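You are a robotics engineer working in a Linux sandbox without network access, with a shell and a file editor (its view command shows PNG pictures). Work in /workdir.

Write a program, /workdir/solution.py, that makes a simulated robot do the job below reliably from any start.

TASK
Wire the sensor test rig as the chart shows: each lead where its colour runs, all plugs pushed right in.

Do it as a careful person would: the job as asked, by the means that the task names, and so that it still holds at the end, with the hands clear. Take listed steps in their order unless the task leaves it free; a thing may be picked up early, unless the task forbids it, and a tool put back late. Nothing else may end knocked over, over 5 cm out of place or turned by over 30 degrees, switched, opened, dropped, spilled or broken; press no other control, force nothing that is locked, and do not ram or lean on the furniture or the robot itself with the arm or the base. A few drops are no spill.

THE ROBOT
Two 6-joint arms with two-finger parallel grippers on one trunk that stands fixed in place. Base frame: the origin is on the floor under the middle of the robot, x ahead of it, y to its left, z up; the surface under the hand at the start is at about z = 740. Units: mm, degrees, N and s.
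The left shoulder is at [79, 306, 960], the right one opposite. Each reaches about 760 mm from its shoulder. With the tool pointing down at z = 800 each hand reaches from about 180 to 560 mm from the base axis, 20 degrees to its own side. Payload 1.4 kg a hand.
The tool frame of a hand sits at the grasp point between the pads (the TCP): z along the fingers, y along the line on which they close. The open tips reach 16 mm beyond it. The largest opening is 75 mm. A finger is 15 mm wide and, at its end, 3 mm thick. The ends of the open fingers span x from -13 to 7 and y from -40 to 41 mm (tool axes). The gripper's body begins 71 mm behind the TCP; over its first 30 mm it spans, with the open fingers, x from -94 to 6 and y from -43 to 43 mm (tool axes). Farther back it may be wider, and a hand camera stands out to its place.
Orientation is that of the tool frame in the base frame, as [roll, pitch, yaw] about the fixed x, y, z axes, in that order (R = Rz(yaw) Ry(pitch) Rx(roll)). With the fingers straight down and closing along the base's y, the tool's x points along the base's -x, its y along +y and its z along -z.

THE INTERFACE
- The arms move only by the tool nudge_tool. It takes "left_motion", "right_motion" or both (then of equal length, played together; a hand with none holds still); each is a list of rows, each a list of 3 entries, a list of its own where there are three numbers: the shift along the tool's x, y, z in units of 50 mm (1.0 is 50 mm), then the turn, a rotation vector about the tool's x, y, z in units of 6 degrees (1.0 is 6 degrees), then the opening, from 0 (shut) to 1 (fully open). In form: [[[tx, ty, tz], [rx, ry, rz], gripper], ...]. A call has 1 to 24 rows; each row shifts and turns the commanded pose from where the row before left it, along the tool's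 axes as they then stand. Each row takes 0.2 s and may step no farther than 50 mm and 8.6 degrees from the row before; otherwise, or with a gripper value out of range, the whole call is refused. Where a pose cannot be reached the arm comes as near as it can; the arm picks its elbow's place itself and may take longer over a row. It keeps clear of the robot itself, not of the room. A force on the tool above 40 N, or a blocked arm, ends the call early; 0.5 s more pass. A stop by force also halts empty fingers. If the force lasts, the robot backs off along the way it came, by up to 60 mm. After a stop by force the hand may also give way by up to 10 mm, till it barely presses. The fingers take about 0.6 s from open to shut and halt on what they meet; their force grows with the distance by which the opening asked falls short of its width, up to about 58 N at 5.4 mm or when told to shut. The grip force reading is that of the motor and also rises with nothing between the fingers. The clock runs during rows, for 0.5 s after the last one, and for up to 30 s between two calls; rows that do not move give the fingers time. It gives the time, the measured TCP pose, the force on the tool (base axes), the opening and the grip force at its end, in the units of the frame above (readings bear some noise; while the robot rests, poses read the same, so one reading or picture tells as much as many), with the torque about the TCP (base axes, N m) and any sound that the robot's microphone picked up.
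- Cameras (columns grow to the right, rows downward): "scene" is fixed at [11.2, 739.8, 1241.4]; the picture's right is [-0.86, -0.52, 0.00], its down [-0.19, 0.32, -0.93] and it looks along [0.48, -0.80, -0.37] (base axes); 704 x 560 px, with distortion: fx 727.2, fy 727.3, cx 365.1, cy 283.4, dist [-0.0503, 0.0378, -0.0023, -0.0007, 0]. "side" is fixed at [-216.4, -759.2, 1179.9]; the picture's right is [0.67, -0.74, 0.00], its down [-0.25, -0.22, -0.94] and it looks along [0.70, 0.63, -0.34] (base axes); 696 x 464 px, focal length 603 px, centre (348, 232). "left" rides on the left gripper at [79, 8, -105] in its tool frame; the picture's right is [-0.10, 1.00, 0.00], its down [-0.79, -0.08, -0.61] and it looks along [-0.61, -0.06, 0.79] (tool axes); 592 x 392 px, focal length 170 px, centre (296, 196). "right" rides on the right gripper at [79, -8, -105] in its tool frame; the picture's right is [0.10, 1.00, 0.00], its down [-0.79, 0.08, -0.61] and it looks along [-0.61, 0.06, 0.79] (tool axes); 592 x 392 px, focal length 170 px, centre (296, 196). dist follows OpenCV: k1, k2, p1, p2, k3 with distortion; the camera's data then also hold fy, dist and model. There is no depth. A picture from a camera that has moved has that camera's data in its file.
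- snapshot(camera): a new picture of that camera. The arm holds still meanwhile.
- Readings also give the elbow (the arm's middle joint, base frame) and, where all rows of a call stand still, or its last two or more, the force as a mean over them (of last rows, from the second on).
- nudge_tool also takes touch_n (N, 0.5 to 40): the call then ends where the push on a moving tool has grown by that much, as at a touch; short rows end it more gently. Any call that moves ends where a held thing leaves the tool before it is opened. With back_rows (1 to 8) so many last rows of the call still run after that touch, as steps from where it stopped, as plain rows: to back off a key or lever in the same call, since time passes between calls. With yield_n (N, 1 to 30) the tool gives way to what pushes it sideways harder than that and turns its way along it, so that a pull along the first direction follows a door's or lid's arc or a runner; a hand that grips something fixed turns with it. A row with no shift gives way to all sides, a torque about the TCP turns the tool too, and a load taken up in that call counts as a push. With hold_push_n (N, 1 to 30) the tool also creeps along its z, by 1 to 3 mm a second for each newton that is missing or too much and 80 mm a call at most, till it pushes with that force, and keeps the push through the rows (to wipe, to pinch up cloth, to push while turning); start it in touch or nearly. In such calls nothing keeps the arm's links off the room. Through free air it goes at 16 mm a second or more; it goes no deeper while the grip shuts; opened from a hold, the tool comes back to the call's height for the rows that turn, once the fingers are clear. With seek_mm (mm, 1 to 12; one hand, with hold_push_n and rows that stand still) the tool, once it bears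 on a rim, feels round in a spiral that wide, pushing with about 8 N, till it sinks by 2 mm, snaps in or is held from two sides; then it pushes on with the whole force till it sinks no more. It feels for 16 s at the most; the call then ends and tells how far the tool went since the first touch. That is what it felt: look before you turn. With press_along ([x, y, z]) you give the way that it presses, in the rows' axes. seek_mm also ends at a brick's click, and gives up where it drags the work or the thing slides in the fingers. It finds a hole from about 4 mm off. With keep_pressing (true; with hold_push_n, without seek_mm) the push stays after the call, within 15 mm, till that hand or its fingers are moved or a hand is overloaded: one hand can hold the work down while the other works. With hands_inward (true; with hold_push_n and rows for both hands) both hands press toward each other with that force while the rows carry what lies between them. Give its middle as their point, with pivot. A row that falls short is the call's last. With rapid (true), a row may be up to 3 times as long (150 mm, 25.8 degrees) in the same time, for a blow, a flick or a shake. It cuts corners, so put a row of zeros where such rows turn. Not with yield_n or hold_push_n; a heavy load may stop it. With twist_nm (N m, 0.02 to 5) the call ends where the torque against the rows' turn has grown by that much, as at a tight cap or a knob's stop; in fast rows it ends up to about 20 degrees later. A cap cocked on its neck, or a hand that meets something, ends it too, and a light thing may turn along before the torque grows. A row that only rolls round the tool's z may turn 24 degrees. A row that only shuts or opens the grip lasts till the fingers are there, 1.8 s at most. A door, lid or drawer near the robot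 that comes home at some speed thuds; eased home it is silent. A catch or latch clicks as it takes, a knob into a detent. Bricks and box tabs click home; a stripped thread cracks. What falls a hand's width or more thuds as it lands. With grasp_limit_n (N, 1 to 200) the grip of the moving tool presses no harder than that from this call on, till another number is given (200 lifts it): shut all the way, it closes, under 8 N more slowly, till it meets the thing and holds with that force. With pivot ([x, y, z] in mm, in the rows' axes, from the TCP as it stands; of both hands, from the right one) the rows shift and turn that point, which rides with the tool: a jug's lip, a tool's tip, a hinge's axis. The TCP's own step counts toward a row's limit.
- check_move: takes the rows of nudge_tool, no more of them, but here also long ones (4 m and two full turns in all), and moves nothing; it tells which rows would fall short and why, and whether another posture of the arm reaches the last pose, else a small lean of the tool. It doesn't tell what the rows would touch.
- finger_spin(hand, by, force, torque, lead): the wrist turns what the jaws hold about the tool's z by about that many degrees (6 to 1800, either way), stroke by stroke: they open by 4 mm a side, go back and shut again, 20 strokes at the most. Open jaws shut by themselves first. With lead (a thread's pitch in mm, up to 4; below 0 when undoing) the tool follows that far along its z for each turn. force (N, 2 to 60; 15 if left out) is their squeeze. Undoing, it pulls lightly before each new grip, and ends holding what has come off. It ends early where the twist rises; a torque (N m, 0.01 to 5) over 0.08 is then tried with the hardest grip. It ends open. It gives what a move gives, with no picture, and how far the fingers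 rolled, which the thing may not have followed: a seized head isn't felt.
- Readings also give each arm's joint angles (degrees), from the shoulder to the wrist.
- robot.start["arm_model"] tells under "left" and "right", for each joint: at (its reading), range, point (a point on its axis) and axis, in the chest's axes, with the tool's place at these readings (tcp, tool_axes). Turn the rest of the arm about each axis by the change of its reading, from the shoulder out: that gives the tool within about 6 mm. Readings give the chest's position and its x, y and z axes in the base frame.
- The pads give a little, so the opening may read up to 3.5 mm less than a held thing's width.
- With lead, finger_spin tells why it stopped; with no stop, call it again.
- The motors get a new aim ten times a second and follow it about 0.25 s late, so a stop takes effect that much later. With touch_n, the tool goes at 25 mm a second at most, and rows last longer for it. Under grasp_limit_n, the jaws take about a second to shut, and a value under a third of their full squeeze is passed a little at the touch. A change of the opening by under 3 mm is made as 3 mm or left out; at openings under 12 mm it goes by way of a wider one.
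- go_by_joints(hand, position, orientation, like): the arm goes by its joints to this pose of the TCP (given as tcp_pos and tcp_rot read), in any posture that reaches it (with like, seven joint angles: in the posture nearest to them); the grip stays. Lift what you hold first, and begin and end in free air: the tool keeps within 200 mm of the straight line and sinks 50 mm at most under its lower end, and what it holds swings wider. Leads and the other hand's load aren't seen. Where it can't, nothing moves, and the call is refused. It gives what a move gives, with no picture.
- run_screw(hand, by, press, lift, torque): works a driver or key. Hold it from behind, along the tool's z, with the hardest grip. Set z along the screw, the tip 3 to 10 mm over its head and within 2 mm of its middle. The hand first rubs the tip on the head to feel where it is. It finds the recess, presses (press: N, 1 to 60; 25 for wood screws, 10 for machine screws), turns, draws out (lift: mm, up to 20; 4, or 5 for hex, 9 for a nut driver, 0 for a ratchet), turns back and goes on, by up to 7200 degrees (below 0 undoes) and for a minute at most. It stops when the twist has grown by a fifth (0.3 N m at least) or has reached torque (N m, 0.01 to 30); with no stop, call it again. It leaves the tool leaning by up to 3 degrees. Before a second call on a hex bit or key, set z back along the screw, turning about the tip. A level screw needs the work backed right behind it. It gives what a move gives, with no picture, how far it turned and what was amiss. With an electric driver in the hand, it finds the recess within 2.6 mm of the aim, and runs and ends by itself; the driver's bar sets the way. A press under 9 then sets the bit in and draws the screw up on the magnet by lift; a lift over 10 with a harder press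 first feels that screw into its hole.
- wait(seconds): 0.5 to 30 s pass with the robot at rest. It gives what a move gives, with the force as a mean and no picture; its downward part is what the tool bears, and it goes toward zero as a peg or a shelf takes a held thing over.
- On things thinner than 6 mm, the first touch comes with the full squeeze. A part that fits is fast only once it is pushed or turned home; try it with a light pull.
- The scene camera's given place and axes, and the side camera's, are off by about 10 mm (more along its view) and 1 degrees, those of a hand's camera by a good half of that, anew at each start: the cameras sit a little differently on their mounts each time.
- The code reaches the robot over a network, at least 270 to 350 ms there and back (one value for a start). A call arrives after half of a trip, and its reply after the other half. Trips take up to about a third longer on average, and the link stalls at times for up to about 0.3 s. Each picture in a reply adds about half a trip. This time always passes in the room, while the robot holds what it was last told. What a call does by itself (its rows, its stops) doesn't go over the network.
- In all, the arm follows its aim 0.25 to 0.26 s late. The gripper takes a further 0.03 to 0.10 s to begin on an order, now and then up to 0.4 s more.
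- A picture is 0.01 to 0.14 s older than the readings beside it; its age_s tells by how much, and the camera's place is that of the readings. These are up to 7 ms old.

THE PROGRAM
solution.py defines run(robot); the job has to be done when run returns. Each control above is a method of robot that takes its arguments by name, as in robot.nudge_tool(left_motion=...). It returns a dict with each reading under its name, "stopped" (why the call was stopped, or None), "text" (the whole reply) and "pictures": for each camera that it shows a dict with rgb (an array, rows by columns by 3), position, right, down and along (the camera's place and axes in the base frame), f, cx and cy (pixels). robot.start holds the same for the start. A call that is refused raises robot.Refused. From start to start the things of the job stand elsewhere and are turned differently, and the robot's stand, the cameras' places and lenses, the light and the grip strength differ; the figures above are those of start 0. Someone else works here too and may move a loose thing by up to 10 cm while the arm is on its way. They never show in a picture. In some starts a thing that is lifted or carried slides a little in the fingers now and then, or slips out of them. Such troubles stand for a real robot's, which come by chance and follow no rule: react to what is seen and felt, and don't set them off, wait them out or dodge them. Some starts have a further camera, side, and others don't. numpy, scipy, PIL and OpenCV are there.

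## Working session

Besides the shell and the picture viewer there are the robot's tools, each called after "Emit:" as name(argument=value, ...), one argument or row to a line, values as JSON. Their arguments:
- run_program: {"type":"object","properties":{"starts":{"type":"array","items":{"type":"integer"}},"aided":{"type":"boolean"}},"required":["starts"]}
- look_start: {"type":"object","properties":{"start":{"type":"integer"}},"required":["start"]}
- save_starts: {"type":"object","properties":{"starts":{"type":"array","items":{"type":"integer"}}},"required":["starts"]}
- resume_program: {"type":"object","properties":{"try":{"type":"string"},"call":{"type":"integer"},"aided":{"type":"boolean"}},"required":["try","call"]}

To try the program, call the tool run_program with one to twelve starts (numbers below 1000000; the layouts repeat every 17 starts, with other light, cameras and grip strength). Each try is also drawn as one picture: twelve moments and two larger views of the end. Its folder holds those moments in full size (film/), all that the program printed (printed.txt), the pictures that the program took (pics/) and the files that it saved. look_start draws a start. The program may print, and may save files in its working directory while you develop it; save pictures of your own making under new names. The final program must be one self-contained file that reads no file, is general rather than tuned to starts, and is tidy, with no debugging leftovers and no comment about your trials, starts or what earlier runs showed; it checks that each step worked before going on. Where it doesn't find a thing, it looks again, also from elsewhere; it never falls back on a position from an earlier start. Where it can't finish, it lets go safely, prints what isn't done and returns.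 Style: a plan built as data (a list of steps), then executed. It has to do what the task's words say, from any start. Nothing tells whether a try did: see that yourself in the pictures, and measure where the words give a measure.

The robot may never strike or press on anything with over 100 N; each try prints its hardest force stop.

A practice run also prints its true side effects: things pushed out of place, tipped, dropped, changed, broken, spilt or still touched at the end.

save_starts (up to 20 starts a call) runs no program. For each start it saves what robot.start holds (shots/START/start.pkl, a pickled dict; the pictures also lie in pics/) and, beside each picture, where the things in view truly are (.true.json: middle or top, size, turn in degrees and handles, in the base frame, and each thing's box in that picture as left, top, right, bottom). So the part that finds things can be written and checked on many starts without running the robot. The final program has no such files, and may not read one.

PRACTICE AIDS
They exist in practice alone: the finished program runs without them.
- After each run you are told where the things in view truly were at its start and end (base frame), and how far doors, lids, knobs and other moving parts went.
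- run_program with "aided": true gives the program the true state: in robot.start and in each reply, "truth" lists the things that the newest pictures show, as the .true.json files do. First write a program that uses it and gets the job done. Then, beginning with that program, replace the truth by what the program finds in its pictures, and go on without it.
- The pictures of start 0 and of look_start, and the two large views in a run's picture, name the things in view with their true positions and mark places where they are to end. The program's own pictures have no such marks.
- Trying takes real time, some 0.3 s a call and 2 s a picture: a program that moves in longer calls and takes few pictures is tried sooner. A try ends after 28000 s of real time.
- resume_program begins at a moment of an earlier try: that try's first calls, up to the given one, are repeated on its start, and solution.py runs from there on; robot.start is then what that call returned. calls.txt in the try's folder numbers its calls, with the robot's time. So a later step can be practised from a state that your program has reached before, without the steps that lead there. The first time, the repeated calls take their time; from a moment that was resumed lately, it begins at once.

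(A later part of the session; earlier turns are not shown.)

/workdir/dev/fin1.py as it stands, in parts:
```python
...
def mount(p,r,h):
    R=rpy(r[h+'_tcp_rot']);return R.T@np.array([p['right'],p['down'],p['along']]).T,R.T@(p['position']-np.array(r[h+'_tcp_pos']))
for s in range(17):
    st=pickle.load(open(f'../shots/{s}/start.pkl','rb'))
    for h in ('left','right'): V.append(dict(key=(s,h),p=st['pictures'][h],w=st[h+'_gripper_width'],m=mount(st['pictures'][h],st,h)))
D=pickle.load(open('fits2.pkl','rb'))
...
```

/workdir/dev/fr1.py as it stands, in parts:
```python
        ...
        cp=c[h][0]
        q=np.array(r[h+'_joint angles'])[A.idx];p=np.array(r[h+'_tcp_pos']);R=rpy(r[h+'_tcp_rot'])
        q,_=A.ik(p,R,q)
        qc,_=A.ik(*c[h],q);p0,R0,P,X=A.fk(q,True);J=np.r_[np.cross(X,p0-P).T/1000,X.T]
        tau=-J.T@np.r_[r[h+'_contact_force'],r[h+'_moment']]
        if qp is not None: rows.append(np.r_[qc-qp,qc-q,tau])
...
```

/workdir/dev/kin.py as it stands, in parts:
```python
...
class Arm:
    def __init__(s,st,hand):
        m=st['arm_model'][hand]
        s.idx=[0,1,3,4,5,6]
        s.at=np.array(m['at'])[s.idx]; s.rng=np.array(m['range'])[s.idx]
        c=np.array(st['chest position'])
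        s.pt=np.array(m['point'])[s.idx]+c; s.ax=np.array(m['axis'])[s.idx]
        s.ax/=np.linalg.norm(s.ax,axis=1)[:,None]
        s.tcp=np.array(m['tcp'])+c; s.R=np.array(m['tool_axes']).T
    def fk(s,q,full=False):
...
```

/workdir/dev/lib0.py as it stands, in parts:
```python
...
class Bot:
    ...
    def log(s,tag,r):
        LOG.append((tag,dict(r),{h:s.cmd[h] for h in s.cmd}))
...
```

View /workdir/pics/z.png

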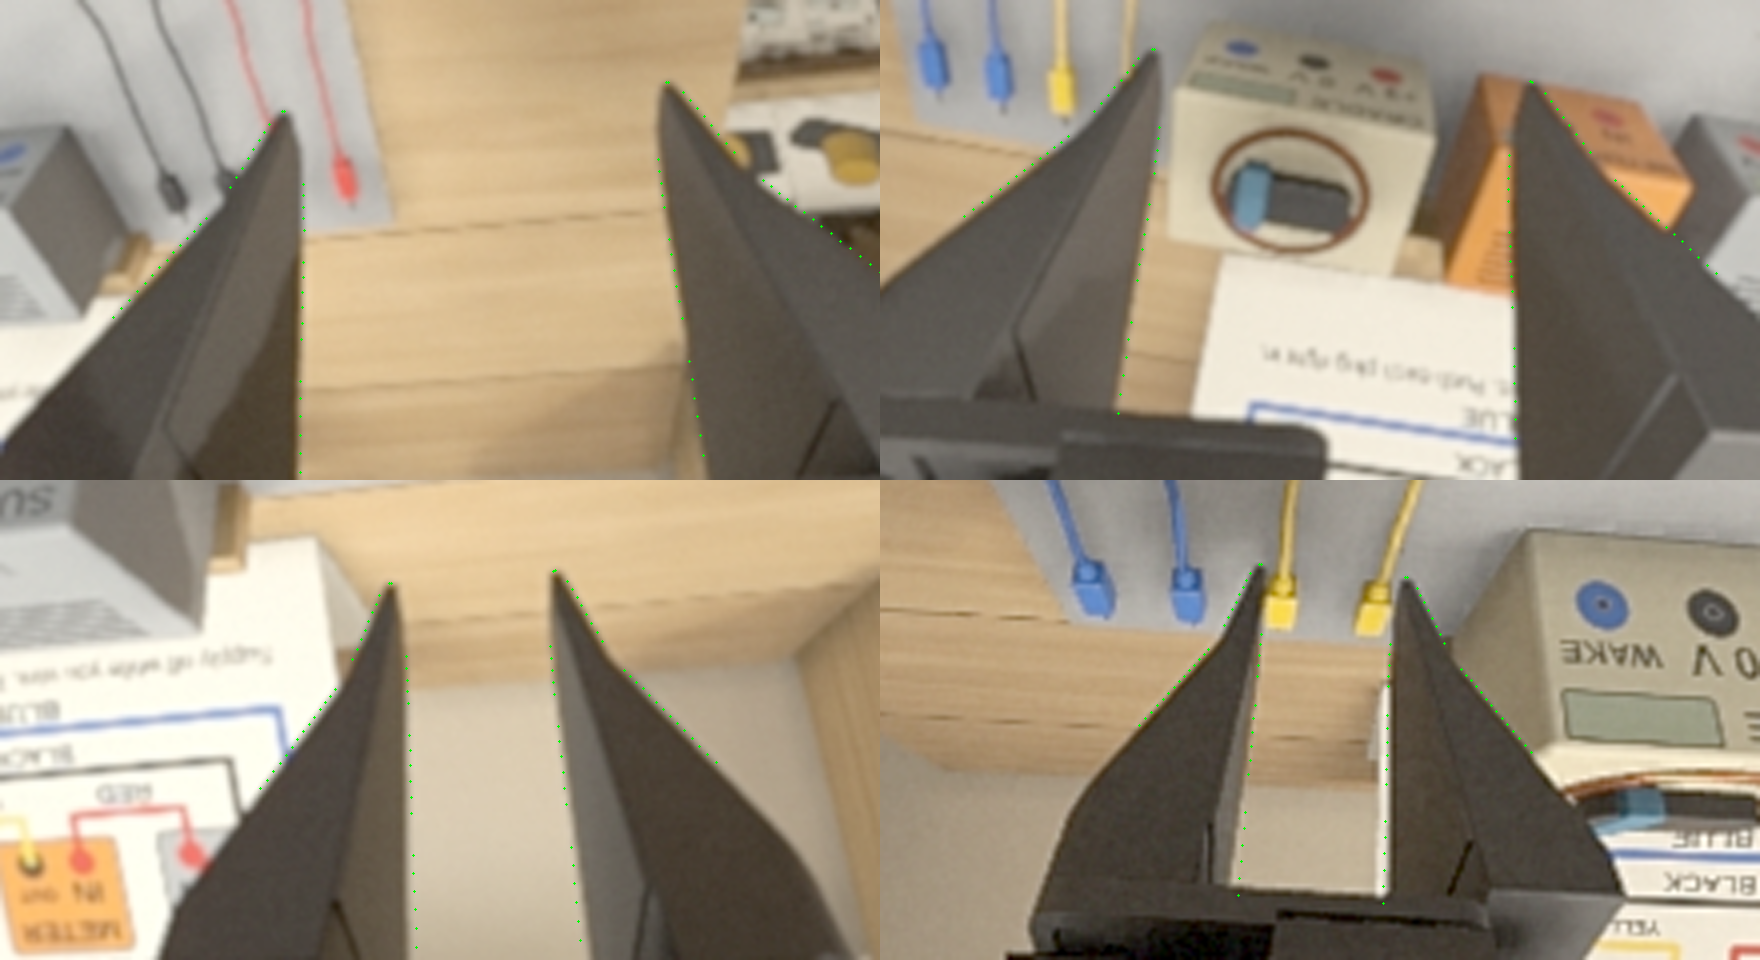

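```bash
cd /workdir/dev; cat > core1.py <<'E'
import cv2
import numpy as np
from scipy.spatial.transform import Rotation

X, Y, Z = np.eye(3)
SIDE = {"left": 1, "right": -1}
COLOURS = dict(red=(190, 50, 45), blue=(50, 90, 190), black=(45, 45, 45), yellow=(225, 180, 35),
               supply=(125, 125, 125), meter=(190, 100, 35), cradle=(170, 160, 120), lcd=(120, 130, 100),
               board=(165, 165, 165), wood=(200, 155, 90), shade=(100, 100, 100), light=(150, 150, 150))
BOXES = {
    "supply": dict(y=145, half=65, sockets={"WAKE": (40, "blue"), "0V": (0, "black"), "+3V": (-40, "red")},
                   lcd=(-5.7, -59, 62.4)),
    "meter": dict(y=0, half=50, sockets={"IN": (20, "red"), "OUT": (-20, "black")}, lcd=(-5.7, -45, 64.0)),
    "cradle": dict(y=-145, half=65, sockets={"+3V": (40, "red"), "0V": (0, "black"), "WAKE": (-40, "blue")},
                   lcd=(-5.8, -59, 62.8)),
}
FACE_X, BOX_TOP, SOCKET_Z, RING_R = -50.0, 85.0, 31.5, 9.3
BOARD = (-259.4, 68.3, 398.3)
TILT = 31.0


def rot(vector):
    return cv2.Rodrigues(np.asarray(vector, float))[0]


def rotvec(matrix):
    return Rotation.from_matrix(matrix).as_rotvec()


def turn(axis, degrees):
    return rot(axis * np.radians(degrees))


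def unit(v):
    return v / (np.linalg.norm(v, axis=-1, keepdims=True) + 1e-12)


def frame(origin, axes=np.eye(3)):
    T = np.eye(4)
    T[:3, :3], T[:3, 3] = axes, origin
    return T


def nudge(v):
    return frame(v[:3], rot(np.radians(v[3:6])))


def apply(T, points):
    return np.asarray(points, float) @ T[:3, :3].T + T[:3, 3]


def inverse(T):
    return frame(-T[:3, :3].T @ T[:3, 3], T[:3, :3].T)


def difference(A, B):
    """Shift (mm) and turn (rad) that lead from pose B to pose A."""
    return np.r_[A[:3, 3] - B[:3, 3], rotvec(A[:3, :3] @ B[:3, :3].T)]


def hand_axes(yaw=0.0, tilt=TILT, roll=0.0):
    return turn(Z, yaw) @ turn(X, roll) @ turn(Y, 180 - tilt)


class Chain:
    USED = [0, 1, 3, 4, 5, 6]

    def __init__(self, start, name):
        model, chest = start["arm_model"][name], np.array(start["chest position"])
        self.at = np.array(model["at"])[self.USED]
        self.low, self.high = np.array(model["range"])[self.USED].T
        self.points = np.array(model["point"])[self.USED] + chest
        self.axes = unit(np.array(model["axis"])[self.USED])
        self.tool = frame(model["tcp"] + chest, Rotation.from_matrix(np.array(model["tool_axes"]).T).as_matrix())

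    def forward(self, q):
        R, t, points, axes = np.eye(3), np.zeros(3), [], []
        for point, axis, angle in zip(self.points, self.axes, q - self.at):
            points.append(R @ point + t)
            axes.append(R @ axis)
            R = R @ turn(axis, angle)
            t = points[-1] - R @ point
        return frame(t, R) @ self.tool, np.array(points), np.array(axes)

    def solve(self, goal, q):
        for _ in range(60):
            T, points, axes = self.forward(q)
            miss = difference(goal, T) * [1, 1, 1, 200, 200, 200]
            if np.abs(miss).max() < 0.01:
                break
            J = np.c_[np.cross(axes, T[:3, 3] - points), 200 * axes].T
            step = np.degrees(np.linalg.solve(J.T @ J + 25 * np.eye(6), J.T @ miss))
            q = np.clip(q + step * min(1, 15 / np.abs(step).max()), self.low, self.high)
        return q, np.linalg.norm(miss)

    def levers(self, q):
        T, points, axes = self.forward(q)
        hand = 0.8 * points[5] + 0.2 * T[:3, 3]
        masses = [(1.5, points[1:3].mean(0)), (1.0, points[2:4].mean(0)), (0.8, points[3:5].mean(0)), (0.9, hand)]
        return np.array([sum(-0.0098 * m * axes[j] @ np.cross(c - points[j], Z) for m, c in masses[j - 1:])
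                         for j in (1, 2, 3)])


class Edges:
    """Sample points on known edges: place, direction, outward side, colour step, weight, facing, owner."""

    def __init__(self):
        self.rows = []

    def add(self, point, along, out, inside, outside, weight=1.0, facing=(0, 0, 0), owner=0):
        step = np.subtract(COLOURS[outside], COLOURS[inside])
        self.rows.append(np.r_[point, unit(np.array(along, float)), out, step, weight, facing, owner])

    def line(self, a, b, count, *rest, **more):
        for t in (np.arange(count) + 0.5) / count:
            self.add(np.add(a, t * np.subtract(b, a)), np.subtract(b, a), *rest, **more)

    def done(self):
        rows = np.array(self.rows)
        self.points, self.along, self.out, self.step = np.split(rows[:, :12], 4, axis=1)
        self.weight, self.facing, self.owner = rows[:, 12], rows[:, 13:16], rows[:, 16].astype(int)
        return self


def rig_edges():
    e = Edges()
    for k, (name, box) in enumerate(BOXES.items()):
        half, front = box["half"], dict(facing=-X, owner=k)
        for y, colour in box["sockets"].values():
            for a in np.arange(20) * np.pi / 10:
                out = np.cos(a) * Y + np.sin(a) * Z
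                e.add([FACE_X, y, SOCKET_Z] + RING_R * out, np.cross(X, out), out, colour, name, 1.0, **front)
        left, right, low = box["lcd"]
        e.line((FACE_X, left - 2, low), (FACE_X, right + 3, low), 6, -Z, "lcd", name, 0.4, **front)
        e.line((FACE_X, left, 66), (FACE_X, left, 78), 3, Y, "lcd", name, 0.4, **front)
        e.line((FACE_X + 1.7, half - 6, 0), (FACE_X + 1.7, 6 - half, 0), 14, -Z, name, "board", 0.5, **front)
        e.line((FACE_X, half - 6, 81.7), (FACE_X, 6 - half, 81.7), 10, Z, "shade", "light", 0.15, **front)
        for s in (1, -1):
            e.line((-44, s * half, 2), (44, s * half, 2), 9, -Z, "shade", "light", 0.2, s * Y, k)
    near, far, half = BOARD
    rim = ("board", "wood", 0.6, Z, len(BOXES))
    for s in (1, -1):
        e.line((near + 5, s * half, 0), (far - 4, s * half, 0), 30, s * Y, *rim)
        e.line((far, s * 235, 0), (far, s * (half - 4), 0), 16, X, *rim)
    e.line((near, 5 - half, 0), (near, half - 5, 0), 40, -X, *rim)
    return e.done()


def finger_edges(width):
    e = Edges()
    for s in (1, -1):
        outer = [(7.2, 2.8, 12.8), (7.2, 7.2, -12), (7.2, 7.8, -14), (7.2, 18.3, -39)]
        inner = [(-8.3, 0, 10.8), (-17.2, 0, 0), (-29.1, 0, -20), (-42, 0, -38)]
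        tip = [(7.2, 0.8, 14), (7.2, 1.8, 14)]
        for corners, spans, out in ((outer, [(0, 8), (2, 14)], s * Y), (inner, [(0, 5), (1, 6), (2, 6)], -s * Y),
                                    (tip, [(0, 2)], Z)):
            corners = (np.array(corners) + width / 2 * Y) * [1, s, 1]
            for k, count in spans:
                e.line(corners[k], corners[k + 1], count, out, "black", "shade")
    return e.done()


def finger_hulls(width):
    finger = np.array([(7.2, 0, 14), (7.2, 2.6, 14), (-6, 0, 14), (7.2, 7.4, -13), (7.2, 0, -13), (-25, 0, -13)])
    root = np.r_[finger[3:], [(7.2, 29, -62), (7.2, 0, -62), (-65, 0, -62), (-65, 29, -62)]]
    hulls = [(part + width / 2 * Y) * [1, s, 1] for part in (finger, root) for s in (1, -1)]
    return hulls + [block((-94, -48, -130), (7, 48, -58))]


def block(low, high):
    return np.array([(x, y, z) for x in (low[0], high[0]) for y in (low[1], high[1]) for z in (low[2], high[2])], float)


class Picture:
    def __init__(self, data, pose):
        self.rgb = data["rgb"].astype(np.float32)
        self.f, self.centre = data["f"], np.array([data["cx"], data["cy"]]) - 0.5
        self.pose = pose
        self.blocked = np.zeros(self.rgb.shape[:2], np.uint8)

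    def project(self, points, pose=None):
        pose = self.pose if pose is None else pose
        local = (points - pose[:3, 3]) @ pose[:3, :3]
        return self.f * local[..., :2] / np.maximum(local[..., 2:], 5.0) + self.centre

    def sample(self, uv, image=None):
        image = self.rgb if image is None else image
        flat = uv.reshape(-1, uv.shape[-2], 2).astype(np.float32)
        values = cv2.remap(image, flat[..., 0], flat[..., 1], cv2.INTER_LINEAR, borderMode=cv2.BORDER_REPLICATE)
        return values.reshape(uv.shape[:-1] + image.shape[2:])

    def cover(self, hulls, margin, pose=None, mask=None):
        mask = self.blocked if mask is None else mask
        for hull in hulls:
            outline = cv2.convexHull(np.clip(self.project(hull, pose), -4000, 4000).round().astype(np.int32))
            cv2.fillConvexPoly(mask, outline, 1)
            if margin:
                cv2.polylines(mask, [outline], True, 1, 2 * margin)

    def shows(self, uv):
        height, width = self.blocked.shape
        inside = (uv > 4).all(-1) & (uv[..., 0] < width - 5) & (uv[..., 1] < height - 5)
        at = np.where(inside[..., None], uv, 0).round().astype(int)
        return inside & (self.blocked[at[..., 1], at[..., 0]] == 0)

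    def find_edges(self, points, along, out, step, reach, pose=None):
        """Seeks each edge across its run; gives found or not, the pixel and the normal."""
        uv = self.project(points, pose)
        run = self.project(points + along, pose) - uv
        normal = unit(run[:, ::-1] * [1, -1])
        normal *= np.sign(((self.project(points + out, pose) - uv) * normal).sum(1))[:, None]
        s = np.arange(-reach - 1.5, reach + 1.6, 0.5)
        profile = (self.sample(uv[:, None] + s[:, None] * normal[:, None]) * unit(step)[:, None]).sum(-1)
        rise, s = profile[:, 4:] - profile[:, :-4], s[2:-2]
        k = (rise * np.exp(-0.5 * (s / reach) ** 2)).argmax(1).clip(1, len(s) - 2)
        a, b, c = (rise[np.arange(len(k)), k + d] for d in (-1, 0, 1))
        offset = s[k] + 0.5 * np.clip(0.5 * (a - c) / np.minimum(a - 2 * b + c, -1e-6), -1, 1)
        found = (b > np.maximum(6, 0.12 * np.linalg.norm(step, axis=1))) & (b >= a) & (b >= c)
        return found, uv + offset[:, None] * normal, normal

    def whiten(self):
        grid = np.array([(x, y, 0.0) for x in np.linspace(-230, 40, 12) for y in np.linspace(-370, 370, 40)
                         if x < -80 or abs(y) > 235])
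        uv = self.project(grid)
        colours = self.sample(uv[self.shows(uv)][None])[0]
        grey = colours[np.ptp(np.log(colours + 5), axis=1) <= np.percentile(np.ptp(np.log(colours + 5), axis=1), 70)]
        self.rgb *= (COLOURS["board"] / np.median(grey, 0)).astype(np.float32)


def slopes(function, x, steps):
    base = function(x)
    return base, np.array([(function(x + step * e) - base) / step for step, e in zip(steps, np.eye(len(x)))]).T


class Hand:
    PLAY = np.array([0.17, 0.07, 0.04, 0.05, 0.06, 0.04])
    SLACK = np.array([0.5, 1.2, 1.0, 0.9, 0.9, 0.8])

    def __init__(self, name, start):
        self.name, self.chain, s = name, Chain(start, name), SIDE[name]
        axes = np.array([(-0.0973 * s, 0.9953, 0), (-0.787, -0.077 * s, -0.612), (-0.609, -0.0595 * s, 0.791)]).T
        self.mount = frame((79, 8 * s, -104.5), Rotation.from_matrix(axes).as_matrix())
        self.link = self.q = None
        self.read(start)
        self.aim, self.opening, self.heading, self.seen_at = self.read_pose, self.width, np.zeros(6), None

    def read(self, reply):
        name = self.name
        self.read_pose = frame(reply[name + "_tcp_pos"],
                               Rotation.from_euler("xyz", reply[name + "_tcp_rot"], degrees=True).as_matrix())
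        self.q = self.chain.solve(self.read_pose, np.array(reply[name + "_joint angles"])[Chain.USED])[0]
        self.link = self.q if self.link is None else np.clip(self.link, self.q - self.PLAY, self.q + self.PLAY)
        self.width, self.force = reply[name + "_gripper_width"], np.array(reply[name + "_contact_force"])


class Estimate:
    """Kalman filter over the rig's place, the boxes' places and the errors of both arms."""
    RIG, BOX = slice(0, 4), slice(4, 13)
    ARM = {"left": slice(13, 34), "right": slice(34, 55)}
    LOCAL = np.array([0.8, 0.8, 0.8, 0.15, 0.2, 0.15])

    def __init__(self):
        arm = np.r_[0.7, 1, 1, 3, 2, 2, [9] * 3, [1.2] * 3, 0.07, 0.07, 0.3, self.LOCAL]
        self.x = np.zeros(55)
        self.x[self.RIG] = 470, -70, 751, 0
        for name in SIDE:
            self.x[self.ARM[name]][12:15] = 0.07, 0.08, 0.25
        self.P = np.diag(np.r_[90, 130, 8, 4, [1.0, 1.0, 0.4] * 3, arm, arm] ** 2)
        self.edges = rig_edges()

    def box(self, name, x=None):
        k = list(BOXES).index(name)
        dx, dy, yaw = (self.x if x is None else x)[self.BOX][3 * k:3 * k + 3]
        return frame((dx, BOXES[name]["y"] + dy, 0), turn(Z, yaw))

    def socket(self, box, label):
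        return self.box(box) @ frame((FACE_X, BOXES[box]["sockets"][label][0], SOCKET_Z))

    def parts(self, hand, levers, x):
        rig, arm = x[self.RIG], x[self.ARM[hand.name]]
        bend = arm[:6] + np.r_[0, arm[12:15] * levers, 0, 0]
        return inverse(frame(rig[:3], turn(Z, rig[3]))), bend, nudge(arm[6:12]) @ nudge(arm[15:21])

    def pose(self, hand, x=None, levers=None):
        levers = hand.chain.levers(hand.link) if levers is None else levers
        stand, bend, tail = self.parts(hand, levers, self.x if x is None else x)
        return stand @ hand.chain.forward(hand.link + bend)[0] @ tail

    def joints(self, hand, goal, q=None):
        q = hand.q if q is None else q
        for _ in range(2):
            stand, bend, tail = self.parts(hand, hand.chain.levers(q), self.x)
            q, miss = hand.chain.solve(inverse(stand) @ goal @ inverse(tail), q + bend)
            q = q - bend
        return q, miss

    def age(self, hand):
        here = hand.read_pose[:3, 3]
        moved = 1e3 if hand.seen_at is None else np.linalg.norm(here - hand.seen_at)
        keep, hand.seen_at = 0.93 * np.exp(-moved / 150), here
        local = np.arange(55)[self.ARM[hand.name]][15:]
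        self.x[local] *= keep
        self.P[local] *= keep
        self.P[:, local] *= keep
        self.P[local, local] += (1 - keep ** 2) * self.LOCAL ** 2
        boxes = np.arange(55)[self.BOX]
        self.P[boxes, boxes] += np.tile([0.1, 0.1, 0.05], 3) ** 2

    def placed(self, x):
        e = self.edges
        poses = np.array([self.box(name, x) for name in BOXES] + [np.eye(4)])[e.owner]
        spin = lambda v: np.einsum("nij,nj->ni", poses[:, :3, :3], v)
        return spin(e.points) + poses[:, :3, 3], spin(e.along), spin(e.out), spin(e.facing), poses[:, :3, 3]

    def behind_boxes(self, eye, points, x=None):
        hidden = np.zeros(points.shape[:-1], bool)
        for name, box in BOXES.items():
            local = inverse(self.box(name, x))
            start = apply(local, eye)
            ray = apply(local, points) - start + 1e-9
            a = (np.array([-49, 1 - box["half"], 2.5]) - start) / ray
            b = (np.array([49, box["half"] - 1, BOX_TOP - 1]) - start) / ray
            enter, leave = np.minimum(a, b).max(-1), np.maximum(a, b).min(-1)
            hidden |= (enter < leave) & (enter < 0.99) & (leave > 0)
        return hidden

    def camera_slopes(self, hand, x, levers):
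        camera = self.pose(hand, x, levers) @ hand.mount
        J = np.zeros((6, 55))
        for k in np.r_[np.arange(55)[self.RIG], np.arange(55)[self.ARM[hand.name]]]:
            J[:, k] = difference(self.pose(hand, x + 0.01 * np.eye(55)[k], levers) @ hand.mount, camera) / 0.01
        return J

    def descend(self, hand, picture, x, J, levers, points, pixels, normals, weights, scale, owner=None, pivots=None):
        """One Gauss-Newton step; points are to fall on the lines through pixels."""
        camera = self.pose(hand, x, levers) @ hand.mount
        misfit = lambda p: ((picture.project(p, camera) - pixels) * normals).sum(1)
        r = misfit(points)
        G = np.array([(misfit(points + 0.01 * e) - r) / 0.01 for e in np.eye(3)]).T
        H = -np.c_[G, np.cross(points - camera[:3, 3], G)] @ J
        if owner is not None:
            for k in range(len(BOXES)):
                own = owner == k
                swing = np.radians(np.cross(points[own] - pivots[own], G[own])[:, 2])
                H[own, 4 + 3 * k:7 + 3 * k] = np.c_[G[own, :2], swing]
        w = weights / (1 + (r / scale) ** 2)
        prior = np.linalg.inv(self.P)
        information = prior + H.T @ (w[:, None] * H)
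        return x - np.linalg.solve(information, H.T @ (w * r) + prior @ (x - self.x)), information, r

    def fit(self, hand, picture, x, reaches):
        e, levers = self.edges, hand.chain.levers(hand.link)
        J = self.camera_slopes(hand, x, levers)
        for reach in reaches:
            camera = self.pose(hand, x, levers) @ hand.mount
            points, along, out, facing, _ = self.placed(x)
            eye = camera[:3, 3]
            seen = (picture.shows(picture.project(points, camera)) & ((unit(eye - points) * facing).sum(1) > 0.15)
                    & ((points - eye) @ camera[:3, 2] > 30) & ~self.behind_boxes(eye, points, x))
            found, pixels, normals = picture.find_edges(points, along, out, e.step, reach, camera)
            use = found & seen
            for _ in range(3):
                points, _, _, _, pivots = self.placed(x)
                x, information, r = self.descend(hand, picture, x, J, levers, points[use], pixels[use], normals[use],
                                                 4 * e.weight[use] * min(1, 4 / reach ** 2), 0.25 * reach,
                                                 e.owner[use], pivots[use])
        good = np.zeros(len(use), bool)
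        good[use] = np.abs(r) < 0.7
        return dict(x=x, information=information, good=good, seen=seen, score=e.weight[good].sum(),
                    share=e.weight[good].sum() / max(e.weight[seen].sum(), 1))

    def guesses(self, hand, picture):
        """States that put a box's red and blue rings on a fitting pair of blobs."""
        r, g, b = np.moveaxis(cv2.GaussianBlur(picture.rgb, (0, 0), 0.8), 2, 0)
        blobs = {}
        for colour, mask in (("red", (r > 1.6 * g) & (g < 1.6 * b) & (r > 50)), ("blue", (b > 1.4 * r) & (b > 45))):
            _, _, stats, centres = cv2.connectedComponentsWithStats(mask.astype(np.uint8))
            blobs[colour] = [(c, np.sqrt(s[4])) for s, c in zip(stats[1:], centres[1:])
                             if 12 < s[4] < 900 and s[4] > 0.45 * s[2] * s[3]]
        levers = hand.chain.levers(hand.link)
        J = self.camera_slopes(hand, self.x, levers)
        for (red, size), (blue, other) in ((a, b) for a in blobs["red"] for b in blobs["blue"]):
            if not (0.5 < size / other < 2 and 3 < np.linalg.norm(red - blue) / max(size, other) < 10):
                continue
            for box in ("supply", "cradle"):
                points = np.repeat([self.socket(box, label)[:3, 3] for label in ("+3V", "WAKE")], 2, axis=0)
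                x = self.x
                for _ in range(6):
                    x, _, r = self.descend(hand, picture, x, J, levers, points, np.repeat([red, blue], 2, axis=0),
                                           np.tile(np.eye(2), (2, 1)), np.ones(4), 1e3)
                if np.abs(r).max() < 3 and (x - self.x) @ np.linalg.solve(self.P, x - self.x) < 40:
                    yield x

    def update(self, hand, picture):
        """Fits the rig to a hand's picture and learns from it; tells whether that worked."""
        self.age(hand)
        best = self.fit(hand, picture, self.x, (5, 3, 2, 2))
        if best["share"] < 0.55:
            for x in self.guesses(hand, picture):
                best = max(best, self.fit(hand, picture, x, (8, 6, 4, 3, 2)), key=lambda f: f["score"])
            best = self.fit(hand, picture, best["x"], (3, 2, 2))
        picture.fit = best
        if best["share"] < 0.45 or best["score"] < 8:
            return False
        self.x, self.P = best["x"], np.linalg.inv(best["information"])
        picture.pose = self.pose(hand) @ hand.mount
        return True


def fit_mount(hand, shots):
    """Finds the camera's place on the hand from the outline of the fingers in (picture, width) pairs."""
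    nominal = hand.mount
    mount = lambda x: frame(nominal[:3, 3] + x[:3], rot(np.radians(x[3:6])) @ nominal[:3, :3])
    models = [(picture, finger_edges(width)) for picture, width in shots]
    shifts = np.mgrid[-14:15:2, -12:13:1.5, -14:15:2].reshape(3, -1).T
    score = 0
    for picture, e in models:
        grey = np.log(cv2.GaussianBlur(picture.rgb.mean(2), (0, 0), 0.8) + 10)
        inner, outer = (picture.sample(picture.project(e.points + d * e.out - shifts[:, None], nominal), grey)
                        for d in (-1.5, 1.5))
        score += np.clip(outer - inner, -0.3, 0.7).mean(1)
    x = np.r_[shifts[score.argmax()], 0, 0, 0, 0]
    prior = 1 / np.array([5, 5, 5, 0.45, 0.45, 0.45, 0.4]) ** 2
    for reach in (4, 3, 2, 2, 2):
        hits = [picture.find_edges(e.points, e.along, e.out, e.step, reach, mount(x)) for picture, e in models]
        misfit = lambda v: np.concatenate([((picture.project(e.points, mount(v)) - pixels) * normals).sum(1)[found]
                                           for (picture, e), (found, pixels, normals) in zip(models, hits)]) + v[6]
        r, J = slopes(misfit, x, [0.01] * 7)
        w = 6 / (1 + (r / (0.25 * reach)) ** 2)
        x = x - np.linalg.solve(J.T @ (w[:, None] * J) + np.diag(prior), J.T @ (w * r) + prior * x)
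    return mount(x), (np.abs(r) < 0.6).sum() / sum(len(e.points) for _, e in models), x
E
cat > t1.py <<'E'
from core1 import *
import pickle,time
np.set_printoptions(suppress=True,linewidth=200,precision=2)
for s in (2,4,16):
    L=pickle.load(open(f'../runs/003_start{s}/log.pkl','rb'));st=L[0][1]
    H={n:Hand(n,st) for n in SIDE};E=Estimate()
    for n,h in H.items():
        first=[r['pictures'][n] for tag,r,c in L if tag=='snap' and n in r['pictures']][0]
        h.mount,q,x=fit_mount(h,[(Picture(st['pictures'][n],None),75),(Picture(first,None),L[3][1][n+'_gripper_width'])]);print(n,q,x)
    out=[];t0=time.time()
    for tag,r,c in L[1:]:
        if tag!='snap':
            for h in H.values(): h.read(r)
            continue
        (n,d),=r['pictures'].items();h=H[n];T0=E.pose(h)
        p=Picture(d,T0@h.mount);p.cover(finger_hulls(h.width),3,h.mount);p.whiten()
        ok=E.update(h,p);dd=difference(E.pose(h),T0);dd[3:]=np.degrees(dd[3:]);out.append(np.r_[dd,p.fit['share'],p.fit['score'],ok])
    out=np.array(out);print(s,time.time()-t0,len(out));print(out[:4],out[out[:,-1]==0]);big=np.abs(out[:,:3]).max(1)>4;print(np.flatnonzero(big),'rms',np.sqrt((out[~big,:6]**2).mean(0)),'share',np.percentile(out[:,6],[0,10,50]));print(E.x[:13])
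E
python3 t1.py
```

```text
left 0.6829268292682927 [ 5.57 -7.    4.71  0.3  -0.3  -0.38 -0.38]
right 0.823170731707317 [-0.35 -1.5  -1.55  0.97  0.07  0.42 -0.44]
2 1.9901223182678223 54
[[ 13.27 -60.83   3.11   0.8   -0.92  -1.61   0.9  154.6    1.  ]
 [  1.03   1.19   3.07   0.17  -0.35  -0.04   0.76  51.2    1.  ]
 [ -0.19  -0.05  -0.13  -0.17   0.26   0.06   0.88 141.35   1.  ]
 [  0.34  -0.3    0.86   0.18  -0.14  -0.14   0.83 181.65   1.  ]] []
[ 0 27] rms [0.52 0.68 0.88 0.12 0.13 0.11] share [0.73 0.81 0.84]
[445.74 -17.86 744.53  -1.22   1.13   0.5   -0.01   1.17   0.3   -0.01   0.7   -0.05  -0.15]
left 0.6951219512195121 [-2.11 -1.08  1.05 -0.    0.08 -0.65 -0.25]
right 0.7682926829268293 [-6.57  0.81  1.97 -0.34  0.13 -0.3  -0.17]
4 2.1128385066986084 54
[[ 12.39  18.93   9.61  -1.51  -3.8   -1.14   0.92 150.7    1.  ]
 [  1.51   2.96   1.96   0.09  -0.53   0.02   0.8   61.05   1.  ]
 [ -0.46   0.44   0.42  -0.01   0.27  -0.06   0.89 140.05   1.  ]
 [ -0.19   0.53  -0.52   0.39  -0.01  -0.03   0.9  190.     1.  ]] []
[ 0 23] rms [0.55 0.77 0.87 0.15 0.17 0.1 ] share [0.77 0.84 0.89]
[460.33 -99.99 750.92  -1.23  -0.18  -0.57  -0.01  -0.14  -0.51   0.01  -0.28  -0.01   0.03]
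left 0.7439024390243902 [-1.84 -3.27 -0.59 -0.24  0.24 -0.28 -0.41]
right 0.676829268292683 [11.12 -4.24 -9.9  -0.02  0.14 -0.57 -0.3 ]
16 2.4338879585266113 58
[[-36.01 -10.71   2.61   1.16  -0.36   0.95   0.91 135.05   1.  ]
 [  1.18  -2.38   2.45   0.07  -0.29   0.01   0.82  53.65   1.  ]
 [ -0.06   0.21   0.01  -0.11   0.06   0.     0.91 132.8    1.  ]
 [  1.05   0.63   1.56   0.15  -0.28   0.01   0.9  164.35   1.  ]] []
[ 0 27] rms [0.56 0.63 0.95 0.08 0.12 0.06] share [0.72 0.85 0.89]
[500.21 -62.15 750.09  -0.34   0.5   -0.12   0.     0.59  -0.17  -0.02   0.3   -0.04  -0.06]
```

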